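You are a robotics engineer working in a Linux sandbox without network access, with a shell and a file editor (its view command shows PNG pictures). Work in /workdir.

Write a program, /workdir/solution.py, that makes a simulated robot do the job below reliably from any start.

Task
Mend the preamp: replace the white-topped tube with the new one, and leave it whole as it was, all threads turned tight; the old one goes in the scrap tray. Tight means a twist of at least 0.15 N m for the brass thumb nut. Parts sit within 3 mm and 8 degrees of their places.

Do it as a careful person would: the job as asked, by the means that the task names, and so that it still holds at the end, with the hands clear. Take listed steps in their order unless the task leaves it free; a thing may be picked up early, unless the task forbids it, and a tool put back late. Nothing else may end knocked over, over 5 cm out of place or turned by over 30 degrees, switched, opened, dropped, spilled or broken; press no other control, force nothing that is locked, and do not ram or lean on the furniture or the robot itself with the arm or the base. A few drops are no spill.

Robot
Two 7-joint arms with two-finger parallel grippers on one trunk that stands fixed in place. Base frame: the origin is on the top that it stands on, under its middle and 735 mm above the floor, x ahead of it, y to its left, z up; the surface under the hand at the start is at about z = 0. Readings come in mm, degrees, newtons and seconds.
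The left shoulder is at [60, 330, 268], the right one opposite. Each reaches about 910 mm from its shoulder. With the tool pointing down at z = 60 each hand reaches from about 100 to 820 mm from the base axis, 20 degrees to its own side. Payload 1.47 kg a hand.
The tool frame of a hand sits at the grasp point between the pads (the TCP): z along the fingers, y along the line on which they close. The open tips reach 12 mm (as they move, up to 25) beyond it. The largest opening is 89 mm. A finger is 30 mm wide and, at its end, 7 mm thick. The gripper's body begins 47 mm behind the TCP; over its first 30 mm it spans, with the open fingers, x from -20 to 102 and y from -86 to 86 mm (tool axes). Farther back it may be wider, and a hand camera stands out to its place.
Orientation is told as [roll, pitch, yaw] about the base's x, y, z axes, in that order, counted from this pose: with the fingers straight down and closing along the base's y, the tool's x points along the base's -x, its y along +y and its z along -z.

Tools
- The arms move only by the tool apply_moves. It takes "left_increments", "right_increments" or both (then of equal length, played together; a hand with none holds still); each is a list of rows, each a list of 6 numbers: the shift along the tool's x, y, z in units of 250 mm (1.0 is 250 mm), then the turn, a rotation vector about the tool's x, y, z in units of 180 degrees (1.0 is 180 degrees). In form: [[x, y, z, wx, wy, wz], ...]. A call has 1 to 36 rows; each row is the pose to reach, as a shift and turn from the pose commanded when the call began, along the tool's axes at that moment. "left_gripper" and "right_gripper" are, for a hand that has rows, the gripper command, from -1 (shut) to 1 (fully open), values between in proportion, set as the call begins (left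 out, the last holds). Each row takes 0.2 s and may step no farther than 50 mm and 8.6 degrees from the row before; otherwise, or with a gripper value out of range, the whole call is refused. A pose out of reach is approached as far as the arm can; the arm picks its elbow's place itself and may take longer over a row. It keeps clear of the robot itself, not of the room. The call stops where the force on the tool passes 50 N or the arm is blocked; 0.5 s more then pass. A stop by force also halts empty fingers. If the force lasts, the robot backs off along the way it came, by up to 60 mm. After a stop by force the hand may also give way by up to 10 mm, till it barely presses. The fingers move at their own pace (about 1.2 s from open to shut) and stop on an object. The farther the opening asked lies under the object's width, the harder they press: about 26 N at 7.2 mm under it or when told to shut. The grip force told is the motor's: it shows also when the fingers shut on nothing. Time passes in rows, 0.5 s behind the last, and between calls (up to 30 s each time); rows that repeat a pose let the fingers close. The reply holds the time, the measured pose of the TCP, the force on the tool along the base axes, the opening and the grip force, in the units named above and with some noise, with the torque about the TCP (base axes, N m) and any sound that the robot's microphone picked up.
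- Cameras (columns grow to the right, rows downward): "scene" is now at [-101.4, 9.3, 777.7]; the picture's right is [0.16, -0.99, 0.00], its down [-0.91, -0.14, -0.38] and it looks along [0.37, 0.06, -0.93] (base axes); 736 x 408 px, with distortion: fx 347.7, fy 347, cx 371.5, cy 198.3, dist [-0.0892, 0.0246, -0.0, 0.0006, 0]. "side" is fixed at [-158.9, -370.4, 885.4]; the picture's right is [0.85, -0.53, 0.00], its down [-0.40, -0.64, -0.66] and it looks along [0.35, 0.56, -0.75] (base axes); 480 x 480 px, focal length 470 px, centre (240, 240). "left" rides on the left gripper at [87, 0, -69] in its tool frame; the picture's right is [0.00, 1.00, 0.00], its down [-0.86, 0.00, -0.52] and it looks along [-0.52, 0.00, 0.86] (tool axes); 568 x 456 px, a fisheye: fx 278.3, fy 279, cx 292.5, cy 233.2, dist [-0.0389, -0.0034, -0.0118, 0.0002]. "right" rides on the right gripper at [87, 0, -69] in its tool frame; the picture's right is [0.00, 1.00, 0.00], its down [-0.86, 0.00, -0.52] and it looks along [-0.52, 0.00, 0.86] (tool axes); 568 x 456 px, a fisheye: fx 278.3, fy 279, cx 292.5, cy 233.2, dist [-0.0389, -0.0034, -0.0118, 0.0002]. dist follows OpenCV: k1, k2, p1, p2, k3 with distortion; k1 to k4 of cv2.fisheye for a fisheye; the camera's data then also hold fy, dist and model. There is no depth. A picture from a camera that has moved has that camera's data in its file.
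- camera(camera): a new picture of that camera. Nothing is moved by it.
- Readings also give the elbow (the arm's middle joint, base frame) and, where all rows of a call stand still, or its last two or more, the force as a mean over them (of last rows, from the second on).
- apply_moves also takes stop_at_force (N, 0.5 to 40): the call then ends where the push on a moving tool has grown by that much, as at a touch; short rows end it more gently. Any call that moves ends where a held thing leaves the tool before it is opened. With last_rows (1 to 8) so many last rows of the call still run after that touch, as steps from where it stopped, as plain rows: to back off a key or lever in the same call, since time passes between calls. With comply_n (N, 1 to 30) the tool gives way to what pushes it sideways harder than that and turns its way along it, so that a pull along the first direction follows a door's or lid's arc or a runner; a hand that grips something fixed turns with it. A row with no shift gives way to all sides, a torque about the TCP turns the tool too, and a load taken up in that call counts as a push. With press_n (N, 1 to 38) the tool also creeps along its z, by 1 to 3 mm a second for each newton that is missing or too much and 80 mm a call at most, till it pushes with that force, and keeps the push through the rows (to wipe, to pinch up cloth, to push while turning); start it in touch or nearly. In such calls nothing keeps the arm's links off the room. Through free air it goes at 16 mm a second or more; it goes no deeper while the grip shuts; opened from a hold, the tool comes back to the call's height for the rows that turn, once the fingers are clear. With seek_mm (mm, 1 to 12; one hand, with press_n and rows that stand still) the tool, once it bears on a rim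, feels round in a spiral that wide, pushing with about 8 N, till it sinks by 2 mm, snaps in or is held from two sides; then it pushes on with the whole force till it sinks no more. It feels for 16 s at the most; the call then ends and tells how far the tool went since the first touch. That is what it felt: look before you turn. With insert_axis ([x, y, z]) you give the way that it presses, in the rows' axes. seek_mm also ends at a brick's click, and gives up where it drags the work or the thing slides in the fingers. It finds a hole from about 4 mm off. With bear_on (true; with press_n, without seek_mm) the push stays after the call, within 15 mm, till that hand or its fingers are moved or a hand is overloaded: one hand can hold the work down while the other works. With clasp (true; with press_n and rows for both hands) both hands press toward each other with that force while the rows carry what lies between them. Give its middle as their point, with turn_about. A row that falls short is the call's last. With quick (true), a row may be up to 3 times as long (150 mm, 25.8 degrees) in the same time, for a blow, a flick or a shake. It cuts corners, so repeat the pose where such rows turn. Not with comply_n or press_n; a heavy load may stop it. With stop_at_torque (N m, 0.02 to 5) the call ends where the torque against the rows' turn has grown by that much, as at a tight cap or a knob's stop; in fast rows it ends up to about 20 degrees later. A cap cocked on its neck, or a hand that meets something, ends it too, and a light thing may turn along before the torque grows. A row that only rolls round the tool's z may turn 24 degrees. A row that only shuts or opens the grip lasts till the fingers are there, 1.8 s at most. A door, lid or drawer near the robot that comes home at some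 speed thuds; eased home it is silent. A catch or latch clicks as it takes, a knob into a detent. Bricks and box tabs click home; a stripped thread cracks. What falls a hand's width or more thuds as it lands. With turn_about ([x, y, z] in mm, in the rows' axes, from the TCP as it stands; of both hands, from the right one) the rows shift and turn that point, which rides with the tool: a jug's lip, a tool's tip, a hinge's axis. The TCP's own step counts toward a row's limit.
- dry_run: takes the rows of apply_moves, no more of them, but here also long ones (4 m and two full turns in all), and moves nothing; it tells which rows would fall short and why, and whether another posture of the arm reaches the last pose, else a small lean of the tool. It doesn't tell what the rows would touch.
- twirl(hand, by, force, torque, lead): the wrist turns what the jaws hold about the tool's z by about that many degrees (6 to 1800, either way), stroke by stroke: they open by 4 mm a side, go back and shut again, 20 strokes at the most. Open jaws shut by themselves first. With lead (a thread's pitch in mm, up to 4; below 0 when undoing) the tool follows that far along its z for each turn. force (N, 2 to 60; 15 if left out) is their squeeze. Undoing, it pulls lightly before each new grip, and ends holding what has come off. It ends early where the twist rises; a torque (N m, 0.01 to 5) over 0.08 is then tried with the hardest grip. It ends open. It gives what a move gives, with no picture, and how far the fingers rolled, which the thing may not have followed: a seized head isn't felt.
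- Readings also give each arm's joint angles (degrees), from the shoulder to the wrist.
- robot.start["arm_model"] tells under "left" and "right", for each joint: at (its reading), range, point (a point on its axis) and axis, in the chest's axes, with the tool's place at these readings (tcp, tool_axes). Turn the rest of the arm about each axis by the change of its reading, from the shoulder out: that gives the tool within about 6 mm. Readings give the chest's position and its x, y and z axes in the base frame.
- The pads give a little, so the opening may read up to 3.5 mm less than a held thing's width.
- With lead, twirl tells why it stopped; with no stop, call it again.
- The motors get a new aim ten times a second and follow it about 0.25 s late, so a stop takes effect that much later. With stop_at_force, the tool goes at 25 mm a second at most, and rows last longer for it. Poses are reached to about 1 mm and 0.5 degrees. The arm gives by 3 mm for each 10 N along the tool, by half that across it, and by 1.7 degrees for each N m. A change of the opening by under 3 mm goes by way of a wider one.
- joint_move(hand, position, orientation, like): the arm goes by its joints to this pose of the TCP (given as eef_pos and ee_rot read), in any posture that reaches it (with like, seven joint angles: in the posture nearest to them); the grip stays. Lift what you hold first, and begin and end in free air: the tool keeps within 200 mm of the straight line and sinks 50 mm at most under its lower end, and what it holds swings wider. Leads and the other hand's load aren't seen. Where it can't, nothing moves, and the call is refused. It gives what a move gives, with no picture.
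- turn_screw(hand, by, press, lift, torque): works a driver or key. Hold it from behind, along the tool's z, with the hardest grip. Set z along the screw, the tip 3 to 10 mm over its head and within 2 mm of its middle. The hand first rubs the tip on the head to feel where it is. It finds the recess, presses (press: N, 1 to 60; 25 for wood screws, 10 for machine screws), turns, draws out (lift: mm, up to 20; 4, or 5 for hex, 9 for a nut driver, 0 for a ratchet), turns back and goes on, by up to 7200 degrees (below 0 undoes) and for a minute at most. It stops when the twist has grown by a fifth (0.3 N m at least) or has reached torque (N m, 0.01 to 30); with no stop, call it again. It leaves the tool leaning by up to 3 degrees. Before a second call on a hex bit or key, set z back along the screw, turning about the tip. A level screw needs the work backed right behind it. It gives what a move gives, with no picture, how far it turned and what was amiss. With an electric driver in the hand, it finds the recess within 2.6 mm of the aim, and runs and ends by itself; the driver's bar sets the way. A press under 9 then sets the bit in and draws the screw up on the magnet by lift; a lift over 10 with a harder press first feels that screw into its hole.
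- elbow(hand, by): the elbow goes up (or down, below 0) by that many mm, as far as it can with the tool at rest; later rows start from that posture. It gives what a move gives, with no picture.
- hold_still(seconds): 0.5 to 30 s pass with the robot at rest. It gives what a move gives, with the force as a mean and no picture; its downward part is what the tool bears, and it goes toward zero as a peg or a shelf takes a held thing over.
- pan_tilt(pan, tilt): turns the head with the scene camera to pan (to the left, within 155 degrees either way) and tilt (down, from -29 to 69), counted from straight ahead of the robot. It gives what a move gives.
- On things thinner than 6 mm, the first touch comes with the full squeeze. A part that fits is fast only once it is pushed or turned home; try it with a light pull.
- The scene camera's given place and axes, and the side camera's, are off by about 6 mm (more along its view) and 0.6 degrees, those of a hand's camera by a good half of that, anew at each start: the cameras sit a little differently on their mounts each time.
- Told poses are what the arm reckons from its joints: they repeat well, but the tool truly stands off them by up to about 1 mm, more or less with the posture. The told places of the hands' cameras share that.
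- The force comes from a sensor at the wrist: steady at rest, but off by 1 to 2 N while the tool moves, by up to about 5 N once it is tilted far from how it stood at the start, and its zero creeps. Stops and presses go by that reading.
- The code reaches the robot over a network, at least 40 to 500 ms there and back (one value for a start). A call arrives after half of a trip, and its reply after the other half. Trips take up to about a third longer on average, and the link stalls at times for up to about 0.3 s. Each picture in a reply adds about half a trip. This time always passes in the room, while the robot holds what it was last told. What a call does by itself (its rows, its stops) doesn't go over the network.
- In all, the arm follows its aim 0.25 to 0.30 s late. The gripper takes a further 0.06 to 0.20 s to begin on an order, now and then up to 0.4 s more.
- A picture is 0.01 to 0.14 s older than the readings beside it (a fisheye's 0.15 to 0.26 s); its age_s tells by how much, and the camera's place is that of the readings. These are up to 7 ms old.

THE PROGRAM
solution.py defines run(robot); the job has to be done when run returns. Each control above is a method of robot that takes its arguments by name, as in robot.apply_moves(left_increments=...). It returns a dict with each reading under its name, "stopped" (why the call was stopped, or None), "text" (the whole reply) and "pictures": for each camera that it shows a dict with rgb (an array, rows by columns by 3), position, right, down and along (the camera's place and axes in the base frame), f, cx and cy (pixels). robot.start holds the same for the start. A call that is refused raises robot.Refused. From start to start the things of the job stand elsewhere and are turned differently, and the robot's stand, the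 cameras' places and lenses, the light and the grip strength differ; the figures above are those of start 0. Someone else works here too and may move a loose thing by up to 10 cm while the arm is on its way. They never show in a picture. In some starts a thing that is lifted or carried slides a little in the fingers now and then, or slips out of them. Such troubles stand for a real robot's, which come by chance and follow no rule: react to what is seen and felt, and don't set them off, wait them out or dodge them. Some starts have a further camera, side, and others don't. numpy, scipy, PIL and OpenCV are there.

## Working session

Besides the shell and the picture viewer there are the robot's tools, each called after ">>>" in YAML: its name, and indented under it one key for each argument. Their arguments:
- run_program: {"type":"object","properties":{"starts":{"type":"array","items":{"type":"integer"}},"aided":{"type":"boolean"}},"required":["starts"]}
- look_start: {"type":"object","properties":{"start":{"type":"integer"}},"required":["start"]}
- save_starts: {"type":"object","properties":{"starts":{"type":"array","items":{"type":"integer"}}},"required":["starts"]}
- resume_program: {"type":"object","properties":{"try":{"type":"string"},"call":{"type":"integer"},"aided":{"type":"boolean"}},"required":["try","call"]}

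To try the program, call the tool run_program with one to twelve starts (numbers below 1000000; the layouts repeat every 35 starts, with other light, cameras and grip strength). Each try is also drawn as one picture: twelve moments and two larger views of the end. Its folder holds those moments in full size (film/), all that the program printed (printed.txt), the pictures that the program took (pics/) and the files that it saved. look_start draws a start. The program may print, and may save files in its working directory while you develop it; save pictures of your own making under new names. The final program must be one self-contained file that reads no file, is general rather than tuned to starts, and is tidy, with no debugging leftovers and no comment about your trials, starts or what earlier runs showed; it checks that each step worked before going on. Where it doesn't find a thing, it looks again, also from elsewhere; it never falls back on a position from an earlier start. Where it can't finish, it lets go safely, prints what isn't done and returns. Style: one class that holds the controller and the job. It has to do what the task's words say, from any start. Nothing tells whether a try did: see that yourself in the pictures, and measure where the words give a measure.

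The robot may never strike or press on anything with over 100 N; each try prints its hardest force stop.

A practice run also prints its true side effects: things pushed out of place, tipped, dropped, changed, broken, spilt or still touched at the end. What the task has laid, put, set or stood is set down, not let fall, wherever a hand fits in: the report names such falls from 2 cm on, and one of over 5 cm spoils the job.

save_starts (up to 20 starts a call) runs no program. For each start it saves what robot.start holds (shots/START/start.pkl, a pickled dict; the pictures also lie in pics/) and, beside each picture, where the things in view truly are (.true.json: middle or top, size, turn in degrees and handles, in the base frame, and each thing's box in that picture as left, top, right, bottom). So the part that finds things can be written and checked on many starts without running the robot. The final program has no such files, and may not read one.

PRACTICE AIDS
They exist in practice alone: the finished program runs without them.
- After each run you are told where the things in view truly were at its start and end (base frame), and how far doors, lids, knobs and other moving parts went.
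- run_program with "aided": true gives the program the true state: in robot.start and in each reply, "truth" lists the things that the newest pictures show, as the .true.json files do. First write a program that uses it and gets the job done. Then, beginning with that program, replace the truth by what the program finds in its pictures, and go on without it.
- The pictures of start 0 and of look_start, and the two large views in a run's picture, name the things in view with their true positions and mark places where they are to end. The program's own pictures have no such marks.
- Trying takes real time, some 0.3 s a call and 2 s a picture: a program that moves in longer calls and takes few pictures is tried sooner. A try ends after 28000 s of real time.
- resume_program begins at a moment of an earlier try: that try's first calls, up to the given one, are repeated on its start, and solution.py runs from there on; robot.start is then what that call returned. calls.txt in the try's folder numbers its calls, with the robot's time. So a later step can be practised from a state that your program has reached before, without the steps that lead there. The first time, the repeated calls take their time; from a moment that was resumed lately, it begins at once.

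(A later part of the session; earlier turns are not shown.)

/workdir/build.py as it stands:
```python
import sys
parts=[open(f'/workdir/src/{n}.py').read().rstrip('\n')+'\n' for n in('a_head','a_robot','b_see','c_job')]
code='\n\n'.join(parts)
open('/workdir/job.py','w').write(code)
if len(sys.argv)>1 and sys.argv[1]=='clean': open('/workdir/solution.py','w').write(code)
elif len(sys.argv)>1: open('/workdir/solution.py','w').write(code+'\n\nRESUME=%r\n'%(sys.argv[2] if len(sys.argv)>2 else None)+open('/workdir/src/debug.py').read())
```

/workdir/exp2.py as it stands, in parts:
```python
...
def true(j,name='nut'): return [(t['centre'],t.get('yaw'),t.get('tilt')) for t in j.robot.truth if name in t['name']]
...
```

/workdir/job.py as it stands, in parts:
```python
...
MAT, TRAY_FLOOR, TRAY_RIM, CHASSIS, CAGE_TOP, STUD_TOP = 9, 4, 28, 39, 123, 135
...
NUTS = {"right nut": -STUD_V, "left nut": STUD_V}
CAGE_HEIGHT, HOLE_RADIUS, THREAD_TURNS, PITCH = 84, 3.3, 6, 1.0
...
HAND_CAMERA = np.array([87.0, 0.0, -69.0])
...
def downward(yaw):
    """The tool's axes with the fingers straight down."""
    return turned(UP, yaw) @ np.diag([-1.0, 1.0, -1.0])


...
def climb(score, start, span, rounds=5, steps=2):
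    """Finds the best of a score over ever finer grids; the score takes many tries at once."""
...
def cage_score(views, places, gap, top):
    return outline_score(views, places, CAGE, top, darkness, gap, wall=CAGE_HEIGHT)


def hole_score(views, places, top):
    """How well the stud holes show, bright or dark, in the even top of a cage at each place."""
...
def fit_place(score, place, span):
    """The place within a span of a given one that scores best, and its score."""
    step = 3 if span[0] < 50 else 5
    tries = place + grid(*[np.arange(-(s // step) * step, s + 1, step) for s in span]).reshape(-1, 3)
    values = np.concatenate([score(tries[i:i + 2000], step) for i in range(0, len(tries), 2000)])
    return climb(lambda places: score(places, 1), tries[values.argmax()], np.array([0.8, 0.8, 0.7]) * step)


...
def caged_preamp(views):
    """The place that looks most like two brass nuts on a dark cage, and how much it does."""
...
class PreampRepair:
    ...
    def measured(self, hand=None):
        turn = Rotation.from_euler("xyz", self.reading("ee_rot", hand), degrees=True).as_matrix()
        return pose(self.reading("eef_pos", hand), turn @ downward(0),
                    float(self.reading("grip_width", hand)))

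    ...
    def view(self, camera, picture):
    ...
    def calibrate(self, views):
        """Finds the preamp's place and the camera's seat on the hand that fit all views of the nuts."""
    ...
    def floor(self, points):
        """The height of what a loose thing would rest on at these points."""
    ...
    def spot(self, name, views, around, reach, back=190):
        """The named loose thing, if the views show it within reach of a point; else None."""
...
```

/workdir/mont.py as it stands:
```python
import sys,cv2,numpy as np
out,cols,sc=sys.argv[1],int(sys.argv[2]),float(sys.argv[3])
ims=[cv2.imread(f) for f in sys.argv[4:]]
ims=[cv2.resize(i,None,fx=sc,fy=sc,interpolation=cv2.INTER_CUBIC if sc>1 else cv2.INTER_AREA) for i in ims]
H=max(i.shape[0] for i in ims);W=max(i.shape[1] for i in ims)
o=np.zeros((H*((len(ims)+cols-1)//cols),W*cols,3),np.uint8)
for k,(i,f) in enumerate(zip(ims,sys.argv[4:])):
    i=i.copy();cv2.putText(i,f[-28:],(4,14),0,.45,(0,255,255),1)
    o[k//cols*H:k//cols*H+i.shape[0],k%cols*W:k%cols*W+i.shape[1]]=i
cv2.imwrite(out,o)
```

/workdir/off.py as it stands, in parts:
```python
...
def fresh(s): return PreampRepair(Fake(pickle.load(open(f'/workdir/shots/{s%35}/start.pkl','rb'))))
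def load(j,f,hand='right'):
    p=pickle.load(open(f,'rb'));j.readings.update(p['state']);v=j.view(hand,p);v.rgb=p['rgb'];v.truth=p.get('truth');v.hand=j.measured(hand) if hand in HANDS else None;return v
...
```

View /workdir/runs/056_start173/film.png

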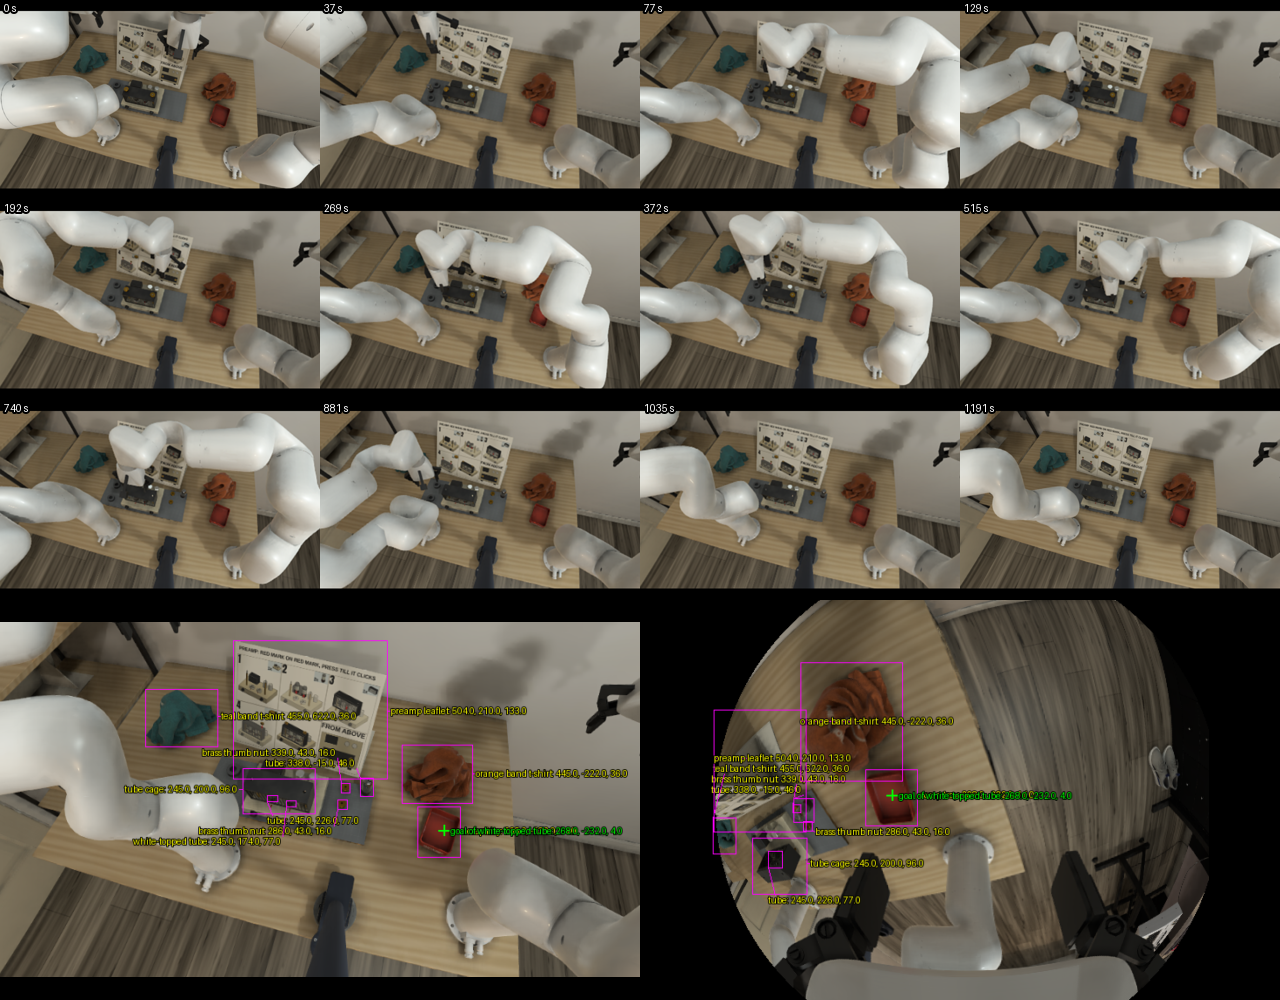

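```bash
cd /workdir; a=runs/056_start173/pics; cat $a/313_right.json; echo; python3 mont.py v/m.png 4 0.56 $a/313_right.png $a/317_right.png $a/321_right.png $a/325_right.png $a/330_right.png $a/334_right.png $a/339_right.png $a/343_right.png $a/347_right.png $a/351_right.png $a/356_right.png $a/360_right.png; sed -n '268,300p' runs/056_start173/calls.txt | tr '\n' ';'
```

```text
{"position": [195.0, 294.9, 267.6], "right": [0.8672, 0.4979, 0.0002], "down": [0.4272, -0.7442, 0.5136], "along": [0.2559, -0.4453, -0.8581], "f": 278.3, "cx": 292.5, "cy": 233.2, "fy": 279.0, "dist": [-0.0389, -0.0034, -0.0118, 0.0002], "model": "fisheye", "age_s": 0.192}
268 569.5 s dry_run;269 572.8 s apply_moves;270 573.9 s apply_moves;271 574.1 s camera;272 574.7 s dry_run;273 579.1 s apply_moves;274 580.1 s apply_moves;275 580.4 s camera;276 587.5 s dry_run;277 591.4 s apply_moves;278 592.4 s apply_moves;279 592.7 s camera;280 593.2 s dry_run;281 597.1 s apply_moves;282 598.1 s apply_moves;283 598.4 s camera;284 598.9 s dry_run;285 602.6 s apply_moves;286 603.8 s apply_moves;287 604.1 s camera;288 604.6 s dry_run;289 608.3 s apply_moves;290 609.3 s apply_moves;291 609.6 s camera;292 640.0 s dry_run;293 641.2 s apply_moves;294 642.2 s apply_moves;295 642.5 s camera;296 643.1 s dry_run;297 646.8 s apply_moves;298 647.8 s apply_moves;299 648.1 s camera;300 648.7 s dry_run;
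```

View /workdir/v/m.png

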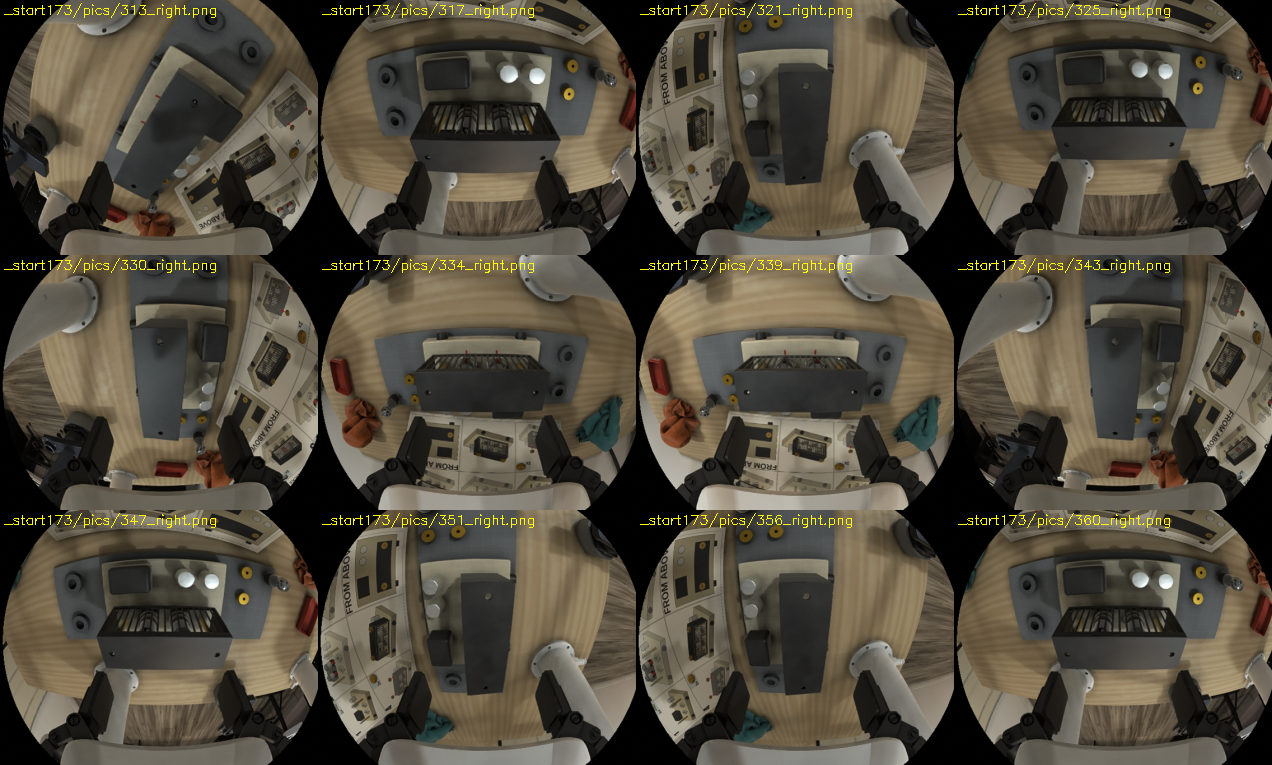

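```bash
cd /workdir; python3 build.py; cat >> off.py <<'EOF'

def pload(j,run,n,opening=88.8):
    f=glob.glob(f'/workdir/runs/{run}/pics/{n:03d}_*.json')[0];hand=f[:-5].split('_')[-1]
    p=json.load(open(f));p['rgb']=cv2.imread(f[:-4]+'png')[:,:,::-1]
    A=np.array([p['right'],p['down'],p['along']]).T;a=np.radians(31)
    B=np.array([[0,1,0],[-np.cos(a),0,-np.sin(a)],[-np.sin(a),0,np.cos(a)]]).T
    tool=Rotation.from_matrix(A@B.T).as_matrix()
    j.readings.update({hand+'_eef_pos':np.array(p['position'])-tool@HAND_CAMERA,hand+'_grip_width':opening,hand+'_ee_rot':Rotation.from_matrix(tool@downward(0)).as_euler('xyz',degrees=True)})
    v=j.view(hand,p);v.rgb=p['rgb'];v.hand=j.measured(hand);return v
def plist(run,a,b,hand=''): return [n for n in sorted(int(f.split('/')[-1].split('_')[0]) for f in glob.glob(f'/workdir/runs/{run}/pics/*{hand}.json')) if a<=n<=b]
def psurvey(run,s):
    j=fresh(s);j.preamp,_=caged_preamp(j.first_looks);j.board=j.preamp
    for h in('left','right'):
        j.hand=h;j.calibrate([pload(j,run,n) for n in plist(run,1,60,h)[:4]])
    j.board=j.preamp;return j
EOF
cat > t35.py <<'EOF'
from off import *
run='056_start173';j=psurvey(run,173);print(j.preamp,j.mounts)
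for n in NUTS: del j.fitted[n]
del j.fitted['cage']
for g in([313,317,321],[325,330,334],[339,343,347,351],[356,360,364],[368,373,377],[381,385],[397,401,406,411]):
    V=[pload(j,run,n) for n in g];print(g)
    for reach in (25,140):
      for ground in (0, MAT, CHASSIS, CHASSIS + 15):
        top, span = ground + CAGE_HEIGHT, (min(reach, 330),) * 2 + (min(reach / 4, 45),)
        outline = partial(cage_score, V, top=top)
        place, s0 = fit_place(outline, np.r_[245,200, 0], span)
        place2, score = climb(lambda places: outline(places, 1.5) + hole_score(V, places, top), place, (6, 12, 2), 4, 6)
        print('  ',reach,ground,place,round(s0,2),place2,round(score,2),outline(place2[None],1.5),hole_score(V,place2[None],top))
    P=np.array([[245,200,-2.]]);print('   true',cage_score(V,P,1.5,138),hole_score(V,P,138))
EOF
python3 t35.py
```

```text
[245.52 199.95   0.23] {'right': array([ 3.38, -0.74, -2.15,  0.03, -0.18,  0.01]), 'left': array([ 4.75,  2.28, -3.07,  0.02, -0.12, -0.04])}
[313, 317, 321]
   25 0 [255.12 205.78  -0.07] 0.18 [248.62 206.78   0.35] 0.22 [0.14] [0.07]
   25 9 [232.1  205.78  -0.13] 0.26 [232.22 204.78  -1.3 ] 0.25 [0.26] [-0.]
   25 39 [243.35 210.8   -0.2 ] 0.23 [243.1  203.55  -2.2 ] 0.3 [0.2] [0.09]
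   25 54 [243.2  199.85   1.75] 0.3 [240.7  199.85  -0.37] 0.84 [0.32] [0.52]
   140 0 [307.75 194.25  -0.98] 0.22 [309.62 193.     0.18] 0.25 [0.26] [-0.01]
   140 9 [232.12 205.88  -0.11] 0.26 [232.25 204.88  -1.32] 0.25 [0.26] [-0.01]
   140 39 [243.25 202.5   -0.33] 0.25 [242.38 203.5   -1.58] 0.29 [0.21] [0.07]
   140 54 [243.25 199.88   1.75] 0.3 [240.62 199.88  -0.33] 0.85 [0.32] [0.52]
   true [0.22] [-0.03]
[325, 330, 334]
   25 0 [268.77 195.12   0.13] 0.15 [268.65 201.12  -0.2 ] 0.19 [0.13] [0.05]
   25 9 [267.2  193.85   0.66] 0.13 [265.7  205.35   0.66] 0.19 [0.14] [0.05]
   25 39 [241.92 197.45   0.39] 0.13 [241.92 197.2    0.69] 0.25 [0.15] [0.1]
   25 54 [247.48 200.    -0.2 ] 0.32 [240.6  200.    -0.28] 0.74 [0.24] [0.5]
   140 0 [311.12 298.    -2.16] 0.19 [311.25 292.25  -2.36] 0.27 [0.22] [0.05]
   140 9 [336.88 308.    -5.33] 0.2 [337.25 308.    -5.08] 0.22 [0.24] [-0.03]
   140 39 [242.62 191.38  -0.44] 0.14 [241.88 197.12   0.65] 0.25 [0.15] [0.1]
   140 54 [247.5  200.    -0.11] 0.32 [240.62 200.    -0.28] 0.74 [0.24] [0.5]
   true [0.33] [-0.03]
[339, 343, 347, 351]
   25 0 [228.57 205.92  -0.2 ] 0.21 [228.57 211.17  -0.78] 0.24 [0.19] [0.05]
   25 9 [269.   204.8   -0.79] 0.17 [269.38 206.8   -0.37] 0.22 [0.19] [0.03]
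   25 39 [243.12 205.92  -0.66] 0.21 [241.5  217.67   1.22] 0.27 [0.21] [0.06]
   25 54 [241.4  199.85  -0.26] 0.38 [240.28 200.1   -0.1 ] 0.98 [0.39] [0.59]
   140 0 [341.62 233.75  -5.33] 0.16 [341.12 222.25  -4.66] 0.19 [0.18] [0.02]
   140 9 [336.   308.5   -5.33] 0.16 [337.75 320.25  -5.04] 0.17 [0.19] [-0.02]
   140 39 [243.12 207.12  -0.66] 0.21 [241.5  217.62   1.22] 0.27 [0.21] [0.07]
   140 54 [241.38 199.88  -0.22] 0.38 [240.38 199.88  -0.14] 0.98 [0.4] [0.58]
   true [0.26] [-0.03]
[356, 360, 364]
   25 0 [228.95 206.45  -0.26] 0.31 [229.08 205.45  -0.35] 0.33 [0.34] [-0.]
   25 9 [231.2  211.4   -0.52] 0.27 [231.2  205.4   -0.57] 0.33 [0.33] [0.]
   25 39 [243.2  207.5   -0.66] 0.27 [242.45 203.5   -2.11] 0.36 [0.25] [0.11]
   25 54 [240.95 199.7   -0.66] 0.44 [240.2  199.7   -0.36] 1.07 [0.47] [0.6]
   140 0 [337.25 189.25  -5.33] 0.23 [337.88 188.    -4.87] 0.25 [0.26] [-0.01]
   140 9 [338.5  236.75   1.2 ] 0.17 [332.   230.     4.08] 0.15 [0.16] [-0.]
   140 39 [243.12 201.88  -0.66] 0.28 [242.5  203.38  -2.24] 0.36 [0.25] [0.12]
   140 54 [240.88 199.75  -0.77] 0.44 [240.   199.75  -0.27] 1.06 [0.46] [0.61]
   true [0.26] [-0.07]
[368, 373, 377]
   25 0 [271.77 197.38  -1.03] 0.25 [271.77 197.62  -1.45] 0.26 [0.28] [-0.01]
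   25 9 [268.47 174.73  -1.05] 0.24 [268.6  180.98  -1.22] 0.34 [0.25] [0.09]
   25 39 [257.   205.55  -0.59] 0.33 [256.62 206.3   -0.26] 0.38 [0.35] [0.03]
   25 54 [253.25 199.03  -4.84] 0.34 [245.62 199.78  -4.84] 0.54 [0.25] [0.29]
   140 0 [300.12 230.75 -11.42] 0.15 [303.38 243.25 -10.3 ] 0.2 [0.18] [0.02]
   140 9 [289.12 267.12  16.53] 0.14 [294.75 267.62  17.45] 0.26 [0.12] [0.13]
   140 39 [257.12 191.    -1.09] 0.33 [256.62 206.25  -0.22] 0.38 [0.35] [0.03]
   140 54 [252.   199.12  -1.61] 0.35 [251.88 199.88  -1.86] 0.39 [0.42] [-0.03]
   true [0.24] [-0.05]
[381, 385]
   25 0 [229.7  206.67  -0.72] 0.32 [229.83 207.42  -0.93] 0.32 [0.35] [-0.03]
   25 9 [231.28 224.3    0.  ] 0.26 [232.15 224.3   -0.38] 0.31 [0.32] [-0.]
   25 39 [242.83 217.1   -0.46] 0.31 [241.83 217.6    1.37] 0.47 [0.29] [0.17]
   25 54 [240.5  200.45  -0.59] 0.4 [239.63 199.7   -0.42] 1.0 [0.41] [0.59]
   140 0 [344.   262.12  -4.67] 0.26 [343.25 254.88  -6.46] 0.3 [0.24] [0.06]
   140 9 [337.88 228.75  -6.09] 0.22 [336.88 218.5   -5.43] 0.31 [0.23] [0.08]
   140 39 [242.75 202.12  -0.55] 0.33 [241.88 203.38  -2.13] 0.42 [0.26] [0.17]
   140 54 [240.5  200.5   -0.66] 0.4 [239.62 199.75  -0.41] 1.0 [0.4] [0.59]
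   true [0.24] [-0.07]
[397, 401, 406, 411]
   25 0 [228.72 205.7   -0.79] 0.21 [228.85 198.7   -0.75] 0.26 [0.2] [0.06]
   25 9 [231.5  205.03  -0.79] 0.21 [231.38 205.03  -1.5 ] 0.27 [0.22] [0.05]
   25 39 [242.6  200.15  -1.57] 0.19 [242.35 203.15  -2.2 ] 0.26 [0.2] [0.05]
   25 54 [240.95 198.5   -1.31] 0.36 [239.7  198.75  -1.15] 0.8 [0.35] [0.45]
   140 0 [342.62 230.88  -5.98] 0.15 [342.5  221.88  -7.36] 0.18 [0.18] [0.]
   140 9 [338.   234.62  -5.33] 0.13 [339.88 231.88  -7.83] 0.19 [0.14] [0.06]
   140 39 [242.62 200.12  -1.53] 0.19 [242.38 203.12  -2.2 ] 0.26 [0.2] [0.05]
   140 54 [240.88 198.5   -1.31] 0.36 [239.75 198.75  -1.1 ] 0.8 [0.35] [0.45]
   true [0.22] [-0.03]
```

```bash
cd /workdir; cat > t35.py <<'EOF'
from off import *
run='056_start173';j=psurvey(run,173);print(j.preamp,j.mounts)
for n in NUTS: del j.fitted[n]
del j.fitted['cage']
print(j.floor(np.array([240,200,0.])))
for g in([313,317,321],[325,330,334],[339,343,347,351],[356,360,364],[368,373,377],[381,385],[397,401,406,411]):
    V=[pload(j,run,n) for n in g];print(g,[v.hand.position.round() for v in V])
    for reach in (25,):
        f=j.spot('cage',V,np.array([245,200,54.]),reach);print('   ',reach,f and (f.centre,f.score))
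EOF
python3 t35.py; awk '$1>=255 && $1<=400' runs/056_start173/calls.txt | grep -v dry_run | tr '\n' ';' | sed 's/apply_moves/m/g'; diff <(sed -n '/def spot_cage/,/^def spot_nut/p' src_bak045/b_see.py) <(sed -n '/def spot_cage/,/^def spot_nut/p' src/b_see.py)
```

```text
[245.52 199.95   0.23] {'right': array([ 3.38, -0.74, -2.15,  0.03, -0.18,  0.01]), 'left': array([ 4.75,  2.28, -3.07,  0.02, -0.12, -0.04])}
39
[313, 317, 321] [array([238., 220., 198.]), array([267., 202., 199.]), array([245., 181., 224.])]
    25 (array([240.65, 199.92, 138.  ]), np.float64(0.8467075662634772))
[325, 330, 334] [array([265., 200., 223.]), array([246., 220., 223.]), array([226., 201., 223.])]
    25 (array([240.6, 200. , 138. ]), np.float64(0.7381145988005758))
[339, 343, 347, 351] [array([226., 200., 223.]), array([245., 219., 223.]), array([265., 200., 223.]), array([245., 181., 224.])]
    25 (array([240.22, 200.1 , 138.  ]), np.float64(0.9754281882083777))
[356, 360, 364] [array([245., 181., 224.]), array([265., 201., 223.]), array([246., 219., 223.])]
    25 (array([240.08, 199.7 , 138.  ]), np.float64(1.0671095684447574))
[368, 373, 377] [array([226., 200., 222.]), array([227., 201., 224.]), array([245., 219., 223.])]
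    25 (array([245.62, 199.78, 138.  ]), np.float64(0.5373924841848361))
[381, 385] [array([265., 200., 223.]), array([246., 181., 223.])]
    25 (array([239.68, 199.7 , 138.  ]), np.float64(0.9993488488077116))
[397, 401, 406, 411] [array([227., 199., 224.]), array([246., 179., 224.]), array([266., 199., 224.]), array([246., 218., 224.])]
    25 (array([239.75, 198.75, 138.  ]), np.float64(0.7979356223233955))
256 545.3 s m;257 549.0 s m;258 552.6 s m;259 554.8 s m;260 558.4 s m;261 559.6 s m;262 561.0 s m;263 562.6 s m;265 565.1 s m;266 567.7 s m;267 569.0 s joint_move;269 572.8 s m;270 573.9 s m;271 574.1 s camera;273 579.1 s m;274 580.1 s m;275 580.4 s camera;277 591.4 s m;278 592.4 s m;279 592.7 s camera;281 597.1 s m;282 598.1 s m;283 598.4 s camera;285 602.6 s m;286 603.8 s m;287 604.1 s camera;289 608.3 s m;290 609.3 s m;291 609.6 s camera;293 641.2 s m;294 642.2 s m;295 642.5 s camera;297 646.8 s m;298 647.8 s m;299 648.1 s camera;301 652.3 s m;302 653.6 s m;303 653.9 s camera;305 658.2 s m;306 659.2 s m;307 659.5 s camera;309 691.1 s m;310 692.2 s m;311 692.6 s camera;313 696.9 s m;314 697.9 s m;315 698.2 s camera;317 702.4 s m;318 703.4 s m;319 703.7 s camera;321 707.9 s m;322 708.9 s m;323 709.2 s camera;325 741.0 s m;326 742.0 s m;327 742.4 s camera;329 746.6 s m;330 747.7 s m;331 748.0 s camera;333 752.1 s m;334 753.2 s m;335 753.5 s camera;337 757.9 s m;338 758.9 s m;339 759.3 s camera;341 795.0 s m;342 796.2 s m;343 797.7 s joint_move;344 800.2 s joint_move;345 804.2 s joint_move;347 810.0 s m;348 815.0 s m;349 816.0 s m;350 816.3 s camera;352 820.5 s m;353 821.5 s m;354 821.9 s camera;356 827.6 s m;357 829.1 s m;358 830.1 s m;359 830.4 s camera;361 834.5 s m;362 835.6 s m;363 835.8 s camera;365 868.7 s m;366 869.7 s m;367 869.9 s camera;369 874.1 s m;370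 875.1 s m;371 875.4 s camera;373 881.1 s m;374 882.2 s m;375 883.2 s m;376 883.5 s camera;377 910.9 s m;379 916.7 s m;380 918.2 s m;381 919.6 s joint_move;383 925.3 s m;384 930.4 s m;385 931.4 s m;386 931.7 s camera;388 935.9 s m;389 936.9 s m;390 937.2 s camera;392 943.0 s m;393 944.5 s m;394 945.5 s m;395 945.9 s camera;397 950.1 s m;398 951.2 s m;399 951.5 s camera;400 953.5 s m;
```

```bash
cd /workdir; cat > t35.py <<'EOF'
from off import *
run='056_start173';j=psurvey(run,173);print(j.preamp,j.mounts)
for n in NUTS: del j.fitted[n]
del j.fitted['cage']
V=[pload(j,run,n) for n in (313,317)]
for reach in (25,140):
      for ground in (0, MAT, CHASSIS, CHASSIS + 15):
        top, span = ground + CAGE_HEIGHT, (min(reach, 330),) * 2 + (min(reach / 4, 45),)
        outline = partial(cage_score, V, top=top)
        place, s0 = fit_place(outline, np.r_[247,200, 0], span)
        place2, score = climb(lambda places: outline(places, 1.5) + hole_score(V, places, top), place, (6, 12, 2), 4, 6)
        print('  ',reach,ground,place,round(s0,2),place2,round(score,2),outline(place2[None],1.5),hole_score(V,place2[None],top))
V=[pload(j,run,n) for n in (321,325,330,334)]
for reach in (640,):
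      for ground in (0, MAT, CHASSIS, CHASSIS + 15):
        t=time.time()
        top, span = ground + CAGE_HEIGHT, (min(reach, 330),) * 2 + (min(reach / 4, 45),)
        outline = partial(cage_score, V, top=top)
        place, s0 = fit_place(outline, np.r_[245,200, 0], span)
        place2, score = climb(lambda places: outline(places, 1.5) + hole_score(V, places, top), place, (6, 12, 2), 4, 6)
        print('  ',reach,ground,place,round(s0,2),place2,round(score,2),outline(place2[None],1.5),hole_score(V,place2[None],top),time.time()-t)
EOF
python3 t35.py; cat x_drop.py
```

```text
[245.52 199.95   0.23] {'right': array([ 3.38, -0.74, -2.15,  0.03, -0.18,  0.01]), 'left': array([ 4.75,  2.28, -3.07,  0.02, -0.12, -0.04])}
   25 0 [255.25 196.18  -0.13] 0.22 [256.38 202.18   0.54] 0.27 [0.19] [0.08]
   25 9 [260.43 196.78  -0.39] 0.29 [260.3  186.78   0.11] 0.46 [0.32] [0.14]
   25 39 [254.05 199.18  -0.33] 0.22 [250.55 198.43   3.17] 0.35 [0.2] [0.15]
   25 54 [251.65 200.15  -0.13] 0.33 [251.03 199.65  -0.38] 0.41 [0.44] [-0.02]
   140 0 [307.88 194.62  -0.66] 0.24 [307.38 194.38  -0.7 ] 0.27 [0.27] [-0.]
   140 9 [260.5  203.    -0.44] 0.26 [260.25 195.25  -0.69] 0.41 [0.32] [0.09]
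   140 39 [282.38 197.25  -0.73] 0.26 [282.38 201.75  -0.4 ] 0.38 [0.27] [0.11]
   140 54 [251.62 200.12  -0.22] 0.33 [251.   199.62  -0.39] 0.41 [0.44] [-0.02]
   640 0 [ 19.25 -38.5   -9.67] 0.17 [ 19.62 -34.   -12.59] 0.21 [0.17] [0.05] 5.881251811981201
   640 9 [ 23.88 -32.25  -9.05] 0.2 [ 29.5  -22.   -12.34] 0.44 [0.14] [0.3] 5.763202667236328
   640 39 [-33.25 -59.25  -4.02] 0.39 [-32.38 -59.25  -5.14] 0.5 [0.44] [0.05] 5.852638244628906
   640 54 [241.62 199.75  -0.22] 0.38 [240.62 200.    -0.3 ] 0.93 [0.39] [0.54] 5.725573301315308
def run(robot):
    spy=Spy(robot);j=spy.job=PreampRepair(spy);name='left nut'
    rng=np.random.default_rng(int(abs(robot.start['right_eef_pos'][0]*1000+robot.start['left_eef_pos'][1]*10)))
    def go(words,step,n=4):
        for _ in range(n):
            log('##',words,'after call',spy.n,time.strftime('%H:%M:%S'))
            pickle.dump(dict(job=state(j),n=spy.n,done=[],start={k:v for k,v in spy.start.items() if k!='pictures'}),open(f's{spy.n:04d}.pkl','wb'))
            try: step();return True
            except (RuntimeError,robot.Refused) as e: log('!!',e);j.recover()
        return False
    go('survey',j.survey);go('remove',partial(j.remove_nut,name))
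    while spy.n<850:
        n0=spy.n
        ok=go('take',partial(j.take_nut,name))
        log('@@ result',ok,spy.n-n0)
        if not ok: return
        for _ in range(20):
            p=placed(j.preamp,[[rng.uniform(-25,75),rng.uniform(-135,90),rng.uniform(195,235)]])[0]
            if j.go_over([pose(p,downward(-150))],0): break
        d=heading(rng.choice([90,270])+rng.uniform(-20,20))*rng.choice([0,6,12])
        j.held=None
        j.play(j.rows_to([shifted(j.aim,d*k) for k in range(1,5)]),right_gripper=0)
        j.last_seen[name]=np.r_[j.aim.position[:2],j.floor(j.aim.position)+15]
        j.recover();j.look('scene');j.look()
        log('@@ dropped at',(p-np.r_[j.preamp[:2],0]).round(),'now',[((np.array(t['centre'])-np.r_[j.preamp[:2],0]).round().tolist(),t.get('tilt')) for t in spy.truth if 'nut' in t['name']])
```

```bash
cd /workdir; grep -H "cage" runs/*/printed.txt | grep -i "trying" | cut -c1-170 | head -40; echo; for f in $(grep -l "cage slipped" runs/*/log.txt); do echo == $f; grep -B4 -A0 "cage slipped" $f | cut -c1-170; done; echo; ls runs/056_start183/pics/*.png | sed 's/.*\///' | tr '\n' ' '; sed -n '250,267p' runs/056_start173/calls.txt | tr '\n' ';'
```

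```text
runs/020_start0/printed.txt:Trying to put the cage back: the cage isn't to be seen
runs/020_start0/printed.txt:Trying to put the cage back: there is no clear way for the arm
runs/020_start0/printed.txt:Trying to put the cage back: there is no clear way for the arm
runs/020_start0/printed.txt:Trying to put the cage back: there is no clear way for the arm
runs/020_start0/printed.txt:Trying to put the cage back: there is no clear way for the arm
runs/021_start3/printed.txt:Trying to put the cage back: the cage isn't to be seen
runs/021_start3/printed.txt:Trying to put the cage back: the cage isn't to be seen
runs/021_start3/printed.txt:Trying to put the cage back: the cage isn't to be seen
runs/021_start3/printed.txt:Trying to put the cage back: the cage isn't to be seen
runs/021_start3/printed.txt:Trying to put the cage back: the cage isn't to be seen
runs/031_start10/printed.txt:Trying to put the cage back: the cage doesn't go over the tubes and its studs
runs/033_start23/printed.txt:Trying to take off the cage: the cage slipped out
runs/033_start23/printed.txt:Trying to take off the cage: the cage isn't to be seen
runs/033_start23/printed.txt:Trying to take off the cage: the cage isn't to be seen
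runs/036_start1/printed.txt:Trying to put the cage back: the cage isn't where it was
runs/036_start1/printed.txt:Trying to put the cage back: the cage isn't where it was
runs/036_start1/printed.txt:Trying to put the cage back: the cage isn't where it was
runs/036_start3/printed.txt:Trying to put the cage back: the cage doesn't go over the tubes and its studs
runs/038_start27/printed.txt:Trying to put the cage back: the cage doesn't go over the tubes and its studs
runs/038_start27/printed.txt:Trying to set the cage down: the cage didn't meet the ground where it should
runs/038_start27/printed.txt:Trying to set the cage down: the cage didn't meet the ground where it should
runs/038_start27/printed.txt:Trying to set the cage down: the cage didn't meet the ground where it should
runs/038_start27/printed.txt:Trying to put the cage back: the cage slipped out
runs/039_start29/printed.txt:Trying to put the cage back: the cage slipped out
runs/039_start31/printed.txt:Trying to tighten the left nut: the cage slipped out
runs/039_start31/printed.txt:Trying to tighten the left nut: the cage slipped out
runs/056_start173/printed.txt:Trying to take off the cage: the cage slipped out
runs/056_start173/printed.txt:Trying to take off the cage: the cage isn't to be seen
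runs/056_start183/printed.txt:Trying to put the cage back: the cage slipped out

== runs/033_start23/log.txt
250 t494 r 1 {'gripper': -1.0} [195.1 151.  122.1] [ -0.  -0. -90.] F [0.2 0.2 0.1] Mz 0.0 w 56.1 q [ 48  15  28 119  -9  48 -10] 
251 t496 r 6  [194.4 151.  137.2] [  0.  -0. -90.] F [ 0.1 -0.2 -1.9] Mz 0.0 w 56.1 q [ 48  13  28 118  -8  51 -10] 
252 t498 r 4  [195.2 151.7 192.4] [  0.   0. -90.] F [0.1 0.  0. ] Mz 0.0 w 0.0 q [ 47   9  29 114  -5  59 -12] STOP stopped in row 4 (right hand): the held thing left th
253 t499 r 1 {'gripper': -0.66} [195.3 151.7 192.4] [  0.   0. -90.] F [0. 0. 0.] Mz 0.0 w 14.9 q [ 47   9  29 114  -5  59 -12] 
!! the cage slipped out
== runs/038_start27/log.txt
   truth [(tube cage, 360, -30, 306, -135, 0), (tube, 246, 225, 77, -90, 0), (tube, 247, 173, 77, -91, 0), (brass thu, 286, 42, 16, 135, 0), (brass thu, 341, 41, 16, 71, 
## put the cage back after call 445 02:17:33 preamp [246.5 198.4   0. ]
447 t874 r 17  [235.9  14.9 214.8] [ -0.   0. -68.] F [ 0.6 -0.1 -0.3] Mz 0.01 w 18.0 q [ 58 -15   4 135   2  60 -50] STOP stopped in row 16 (right hand): the held thing 
448 t875 r 1 {'gripper': -0.66} [237.   15.1 215.2] [ -0.   0. -68.] F [0.5 0.  0.3] Mz 0.0 w 14.8 q [ 58 -15   4 135   2  60 -50] 
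!! the cage slipped out
== runs/039_start29/log.txt
461 t850 r 6  [230.2  -4.9 108.1] [  0.   0. -90.] F [-0.2 -0.4 -1.5] Mz -0.01 w 56.0 q [101 -10 -39 148 -10  41 -20] 
462 t852 r 4  [230.1  -5.4 161.9] [  0.   0. -90.] F [-0.3 -0.3 -1.4] Mz 0.0 w 56.0 q [102 -19 -38 144 -15  52 -16] 
463 t854 r 4  [230.4  -4.3 211.2] [ -0.   0. -90.] F [-0.3 -0.2  0. ] Mz -0.01 w 0.0 q [100 -23 -35 138 -14  62 -16] STOP stopped in row 4 (right hand): the held thing le
464 t855 r 1 {'gripper': -0.66} [230.4  -4.3 211.1] [ -0.   0. -90.] F [-0.3 -0.2  0.2] Mz -0.01 w 14.8 q [100 -23 -35 138 -14  62 -16] 
!! the cage slipped out
== runs/039_start31/log.txt
696 t1192 r 6  [243.6 200.4 138.1] [  0.   0. -90.] F [ 0.7 -0.3 -1. ] Mz 0.0 w 56.0 q [ 53  24  20 102 -10  55 -12] 
697 t1193 r 4  [243.4 201.4 192.5] [  0.   0. -90.] F [ 0.7 -0.3 -1. ] Mz 0.01 w 56.0 q [ 52  20  21  98  -8  63 -14] 
698 t1195 r 4  [243.7 200.7 241. ] [  0.   0. -90.] F [ 0.5 -0.1  0.6] Mz 0.0 w 0.0 q [ 52  18  22  93  -7  70 -14] STOP stopped in row 4 (right hand): the held thing lef
699 t1196 r 1 {'gripper': -0.66} [243.7 200.7 241. ] [  0.   0. -90.] F [0.3 0.1 0.5] Mz 0.0 w 14.7 q [ 52  18  22  93  -7  70 -14] 
!! the cage slipped out
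--
815 t1384 r 4  [242.8 201.4 241.2] [ -0.   0. -90.] F [ 0.5 -0.3 -0.9] Mz 0.0 w 56.0 q [ 70  17   1  93   0  70 -19] 
817 t1387 r 12  [229.6  -5.  162.1] [ -0.   0. -90.] F [ 0.6 -0.3 -1.1] Mz 0.0 w 56.0 q [ 66 -15  -4 144  -1  51 -26] 
818 t1390 r 13 {'stop_at_force': 5} [230.1  -3.3 118.2] [  0.   0. -90.] F [ 2.9 -0.6  5.4] Mz 0.04 w 14.7 q [ 66  -9  -4 147  -1  42 -27] STOP stopped in row 12 (right h
819 t1392 r 1 {'gripper': -0.66} [232.2  -3.4 118.8] [  0.   0. -90.] F [ 0.3 -0.4  0.5] Mz 0.0 w 14.7 q [ 66  -9  -4 147  -1  42 -26] 
!! the cage slipped out
== runs/042_start0/log.txt
482 t1077 r 1 {'gripper': -1.0} [180.  -54.5  92.2] [  0.  -0. -90.] F [-0.1  0.1  0. ] Mz 0.02 w 55.9 q [ 68 -19  -1 161  -1  38 -23] 
483 t1079 r 6  [179.5 -54.3 108.3] [  0.  -0. -90.] F [-0.7 -0.1 -2. ] Mz 0.02 w 55.9 q [ 68 -22  -1 160  -1  42 -23] 
484 t1082 r 4  [179.8 -55.  162.4] [ -0.   0. -90.] F [-0.3 -0.2 -0.2] Mz 0.0 w 0.0 q [ 69 -30  -2 156  -1  54 -23] STOP stopped in row 4 (right hand): the held thing lef
485 t1084 r 1 {'gripper': -0.66} [179.8 -55.  162.4] [ -0.   0. -90.] F [-0.4  0.  -0.3] Mz 0.01 w 14.8 q [ 69 -29  -2 156  -1  54 -23] 
!! the cage slipped out

000_left.png 000_right.png 000_scene.png 000_side.png 008_left.png 012_left.png 018_left.png 023_left.png 038_right.png 043_right.png 048_right.png 052_right.png 059_right.png 064_right.png 070_right.png 076_right.png 093_right.png 098_right.png 103_right.png 112_right.png 118_right.png 188_right.png 194_right.png 266_right.png 271_right.png 291_right.png 295_right.png 300_right.png 304_right.png 310_right.png 318_right.png 327_right.png 332_right.png 337_right.png 341_right.png 346_right.png 351_right.png 356_right.png 360_right.png 364_right.png 368_right.png 372_right.png 376_right.png 380_right.png 386_right.png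 406_right.png 411_right.png 415_right.png 419_right.png 423_right.png 428_right.png 433_right.png 446_right.png 451_right.png 456_right.png 464_right.png 483_right.png 487_right.png 491_right.png 495_right.png 501_right.png 505_right.png 510_right.png 527_right.png 532_right.png 596_right.png 602_right.png 607_right.png 611_right.png 616_right.png 622_right.png 640_right.png 644_right.png 648_right.png 652_right.png 657_right.png 662_right.png 667_right.png 674_right.png 691_right.png 695_right.png 700_right.png 705_right.png 711_right.png 727_right.png 732_right.png 737_right.png 743_right.png 749_right.png 764_right.png 768_right.png 774_right.png 781_right.png 798_right.png 803_right.png 867_right.png 872_right.png 876_right.png 881_right.png 893_right.png 898_right.png 908_right.png 913_right.png 927_right.png 933_right.png 250 536.5 s camera;251 537.1 s dry_run;252 541.5 s apply_moves;253 542.7 s apply_moves;254 543.0 s camera;255 543.8 s dry_run;256 545.3 s apply_moves;257 549.0 s apply_moves;258 552.6 s apply_moves;259 554.8 s apply_moves;260 558.4 s apply_moves;261 559.6 s apply_moves;262 561.0 s apply_moves;263 562.6 s apply_moves;264 563.0 s dry_run;265 565.1 s apply_moves;266 567.7 s apply_moves;267 569.0 s joint_move;
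```

```bash
cd /workdir; cp -r src src_bak056; cat > t36.py <<'EOF'
import glob,re,numpy as np
for f in sorted(glob.glob('runs/0[3-4]*/log.txt')):
    L=open(f).read().split('\n')
    for i,l in enumerate(L):
        if 'the held thing l' in l or 'held thing' in l:
            nm=next((x for x in L[i:i+5] if x.startswith('!!')),'')
            P=[];t1=int(re.search(r' t(\d+)',l)[1])
            for k in range(i,-1,-1):
                m=re.match(r'\d+ t(\d+) [lr] \S+ (\{.*?\})? *\[([^\]]*)\]',L[k])
                if not m: continue
                P.append(np.array(m[3].split(),float))
                if m[2] and "'gripper': -1" in m[2]: break
            P=np.array(P[::-1]);print(f[5:16],nm[3:24],'dt',t1-int(m[1]),'path',np.linalg.norm(np.diff(P,axis=0),axis=1).sum().round(),'dz',(P[-1,2]-P[0,2]).round(),'dxy',np.linalg.norm((P[-1]-P[0])[:2]).round())
EOF
python3 t36.py | awk '{print}' | head -60; grep -h "truth" runs/033_start23/log.txt | tail -2 | cut -c1-200; python3 - <<'EOF'
import json,glob
T=json.load(open(glob.glob('/workdir/shots/0/pics/*scene*.true.json')[0]))
print([t for t in T['things'] if 'cage' in t['name']])
EOF
```

```text
031_start12 the hand was stopped  dt 9 path 78.0 dz 76.0 dxy 1.0
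   truth [(tube cage, 197, 151, 96, -89, 6), (tube, 196, 177, 77, -90, 0), (tube, 288, -65, 46, 117, 0), (brass thu, 237, -10, 16, 124, 0), (brass thu, 291, -9, 16, 74, 0), (white-top, 196, 125, 77, -
   truth [(tube cage, 197, 151, 96, -89, 6), (tube, 196, 177, 77, -90, 0), (tube, 288, -65, 46, 117, 0), (brass thu, 237, -10, 16, 124, 0), (brass thu, 291, -9, 16, 74, 0), (white-top, 196, 125, 77, -
[{'name': 'tube cage', 'centre': [195.0, 150.0, 81.0], 'size': [166.0, 56.0, 84.0], 'yaw': -90.0, 'tilt': 0, 'foot_top_z': [39.0, 123.0], 'box': [285, 163, 368, 212]}]Traceback (most recent call last):
  File "/workdir/t36.py", line 7, in <module>
    P=[];t1=int(re.search(r' t(\d+)',l)[1])
                ~~~~~~~~~~~~~~~~~~~~~~~^^^
TypeError: 'NoneType' object is not subscriptable
```

```bash
cd /workdir; sed -i "s/if 'the held thing l' in l or 'held thing' in l:/if 'held thing' in l and re.match(r'\\\\d+ t',l):/" t36.py; python3 t36.py | head -60
```

```text
031_start12 the hand was stopped  dt 9 path 78.0 dz 76.0 dxy 1.0
031_start18 the left nut slipped  dt 7 path 23.0 dz 23.0 dxy 0.0
033_start23 the cage slipped out dt 4 path 70.0 dz 70.0 dxy 1.0
036_start0/ the left nut slipped  dt 20 path 279.0 dz 5.0 dxy 187.0
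036_start13 the right nut slipped dt 6 path 135.0 dz 120.0 dxy 41.0
038_start27 the cage slipped out dt 83 path 2479.0 dz 123.0 dxy 20.0
039_start29 the cage slipped out dt 6 path 120.0 dz 119.0 dxy 1.0
039_start31 the left nut slipped  dt 9 path 78.0 dz 77.0 dxy 1.0
039_start31 the cage slipped out dt 5 path 118.0 dz 118.0 dxy 0.0
039_start54 the left nut slipped  dt 6 path 256.0 dz 163.0 dxy 161.0
042_start0/ the cage slipped out dt 5 path 70.0 dz 70.0 dxy 1.0
042_start10  dt 6 path 150.0 dz 139.0 dxy 41.0
042_start18 the right nut slipped dt 8 path 77.0 dz 77.0 dxy 1.0
042_start19 the fingers missed th dt 0 path 0.0 dz 0.0 dxy 0.0
042_start2/  dt 5 path 71.0 dz 71.0 dxy 2.0
042_start22 the left nut slipped  dt 11 path 90.0 dz 64.0 dxy 19.0
042_start24  dt 5 path 107.0 dz 102.0 dxy 14.0
043_start75 the left nut slipped  dt 18 path 419.0 dz -106.0 dxy 232.0
046_start12 the right nut slipped dt 3 path 38.0 dz 38.0 dxy 1.0
047_start10 the new tube slipped  dt 3 path 64.0 dz 64.0 dxy 1.0
```

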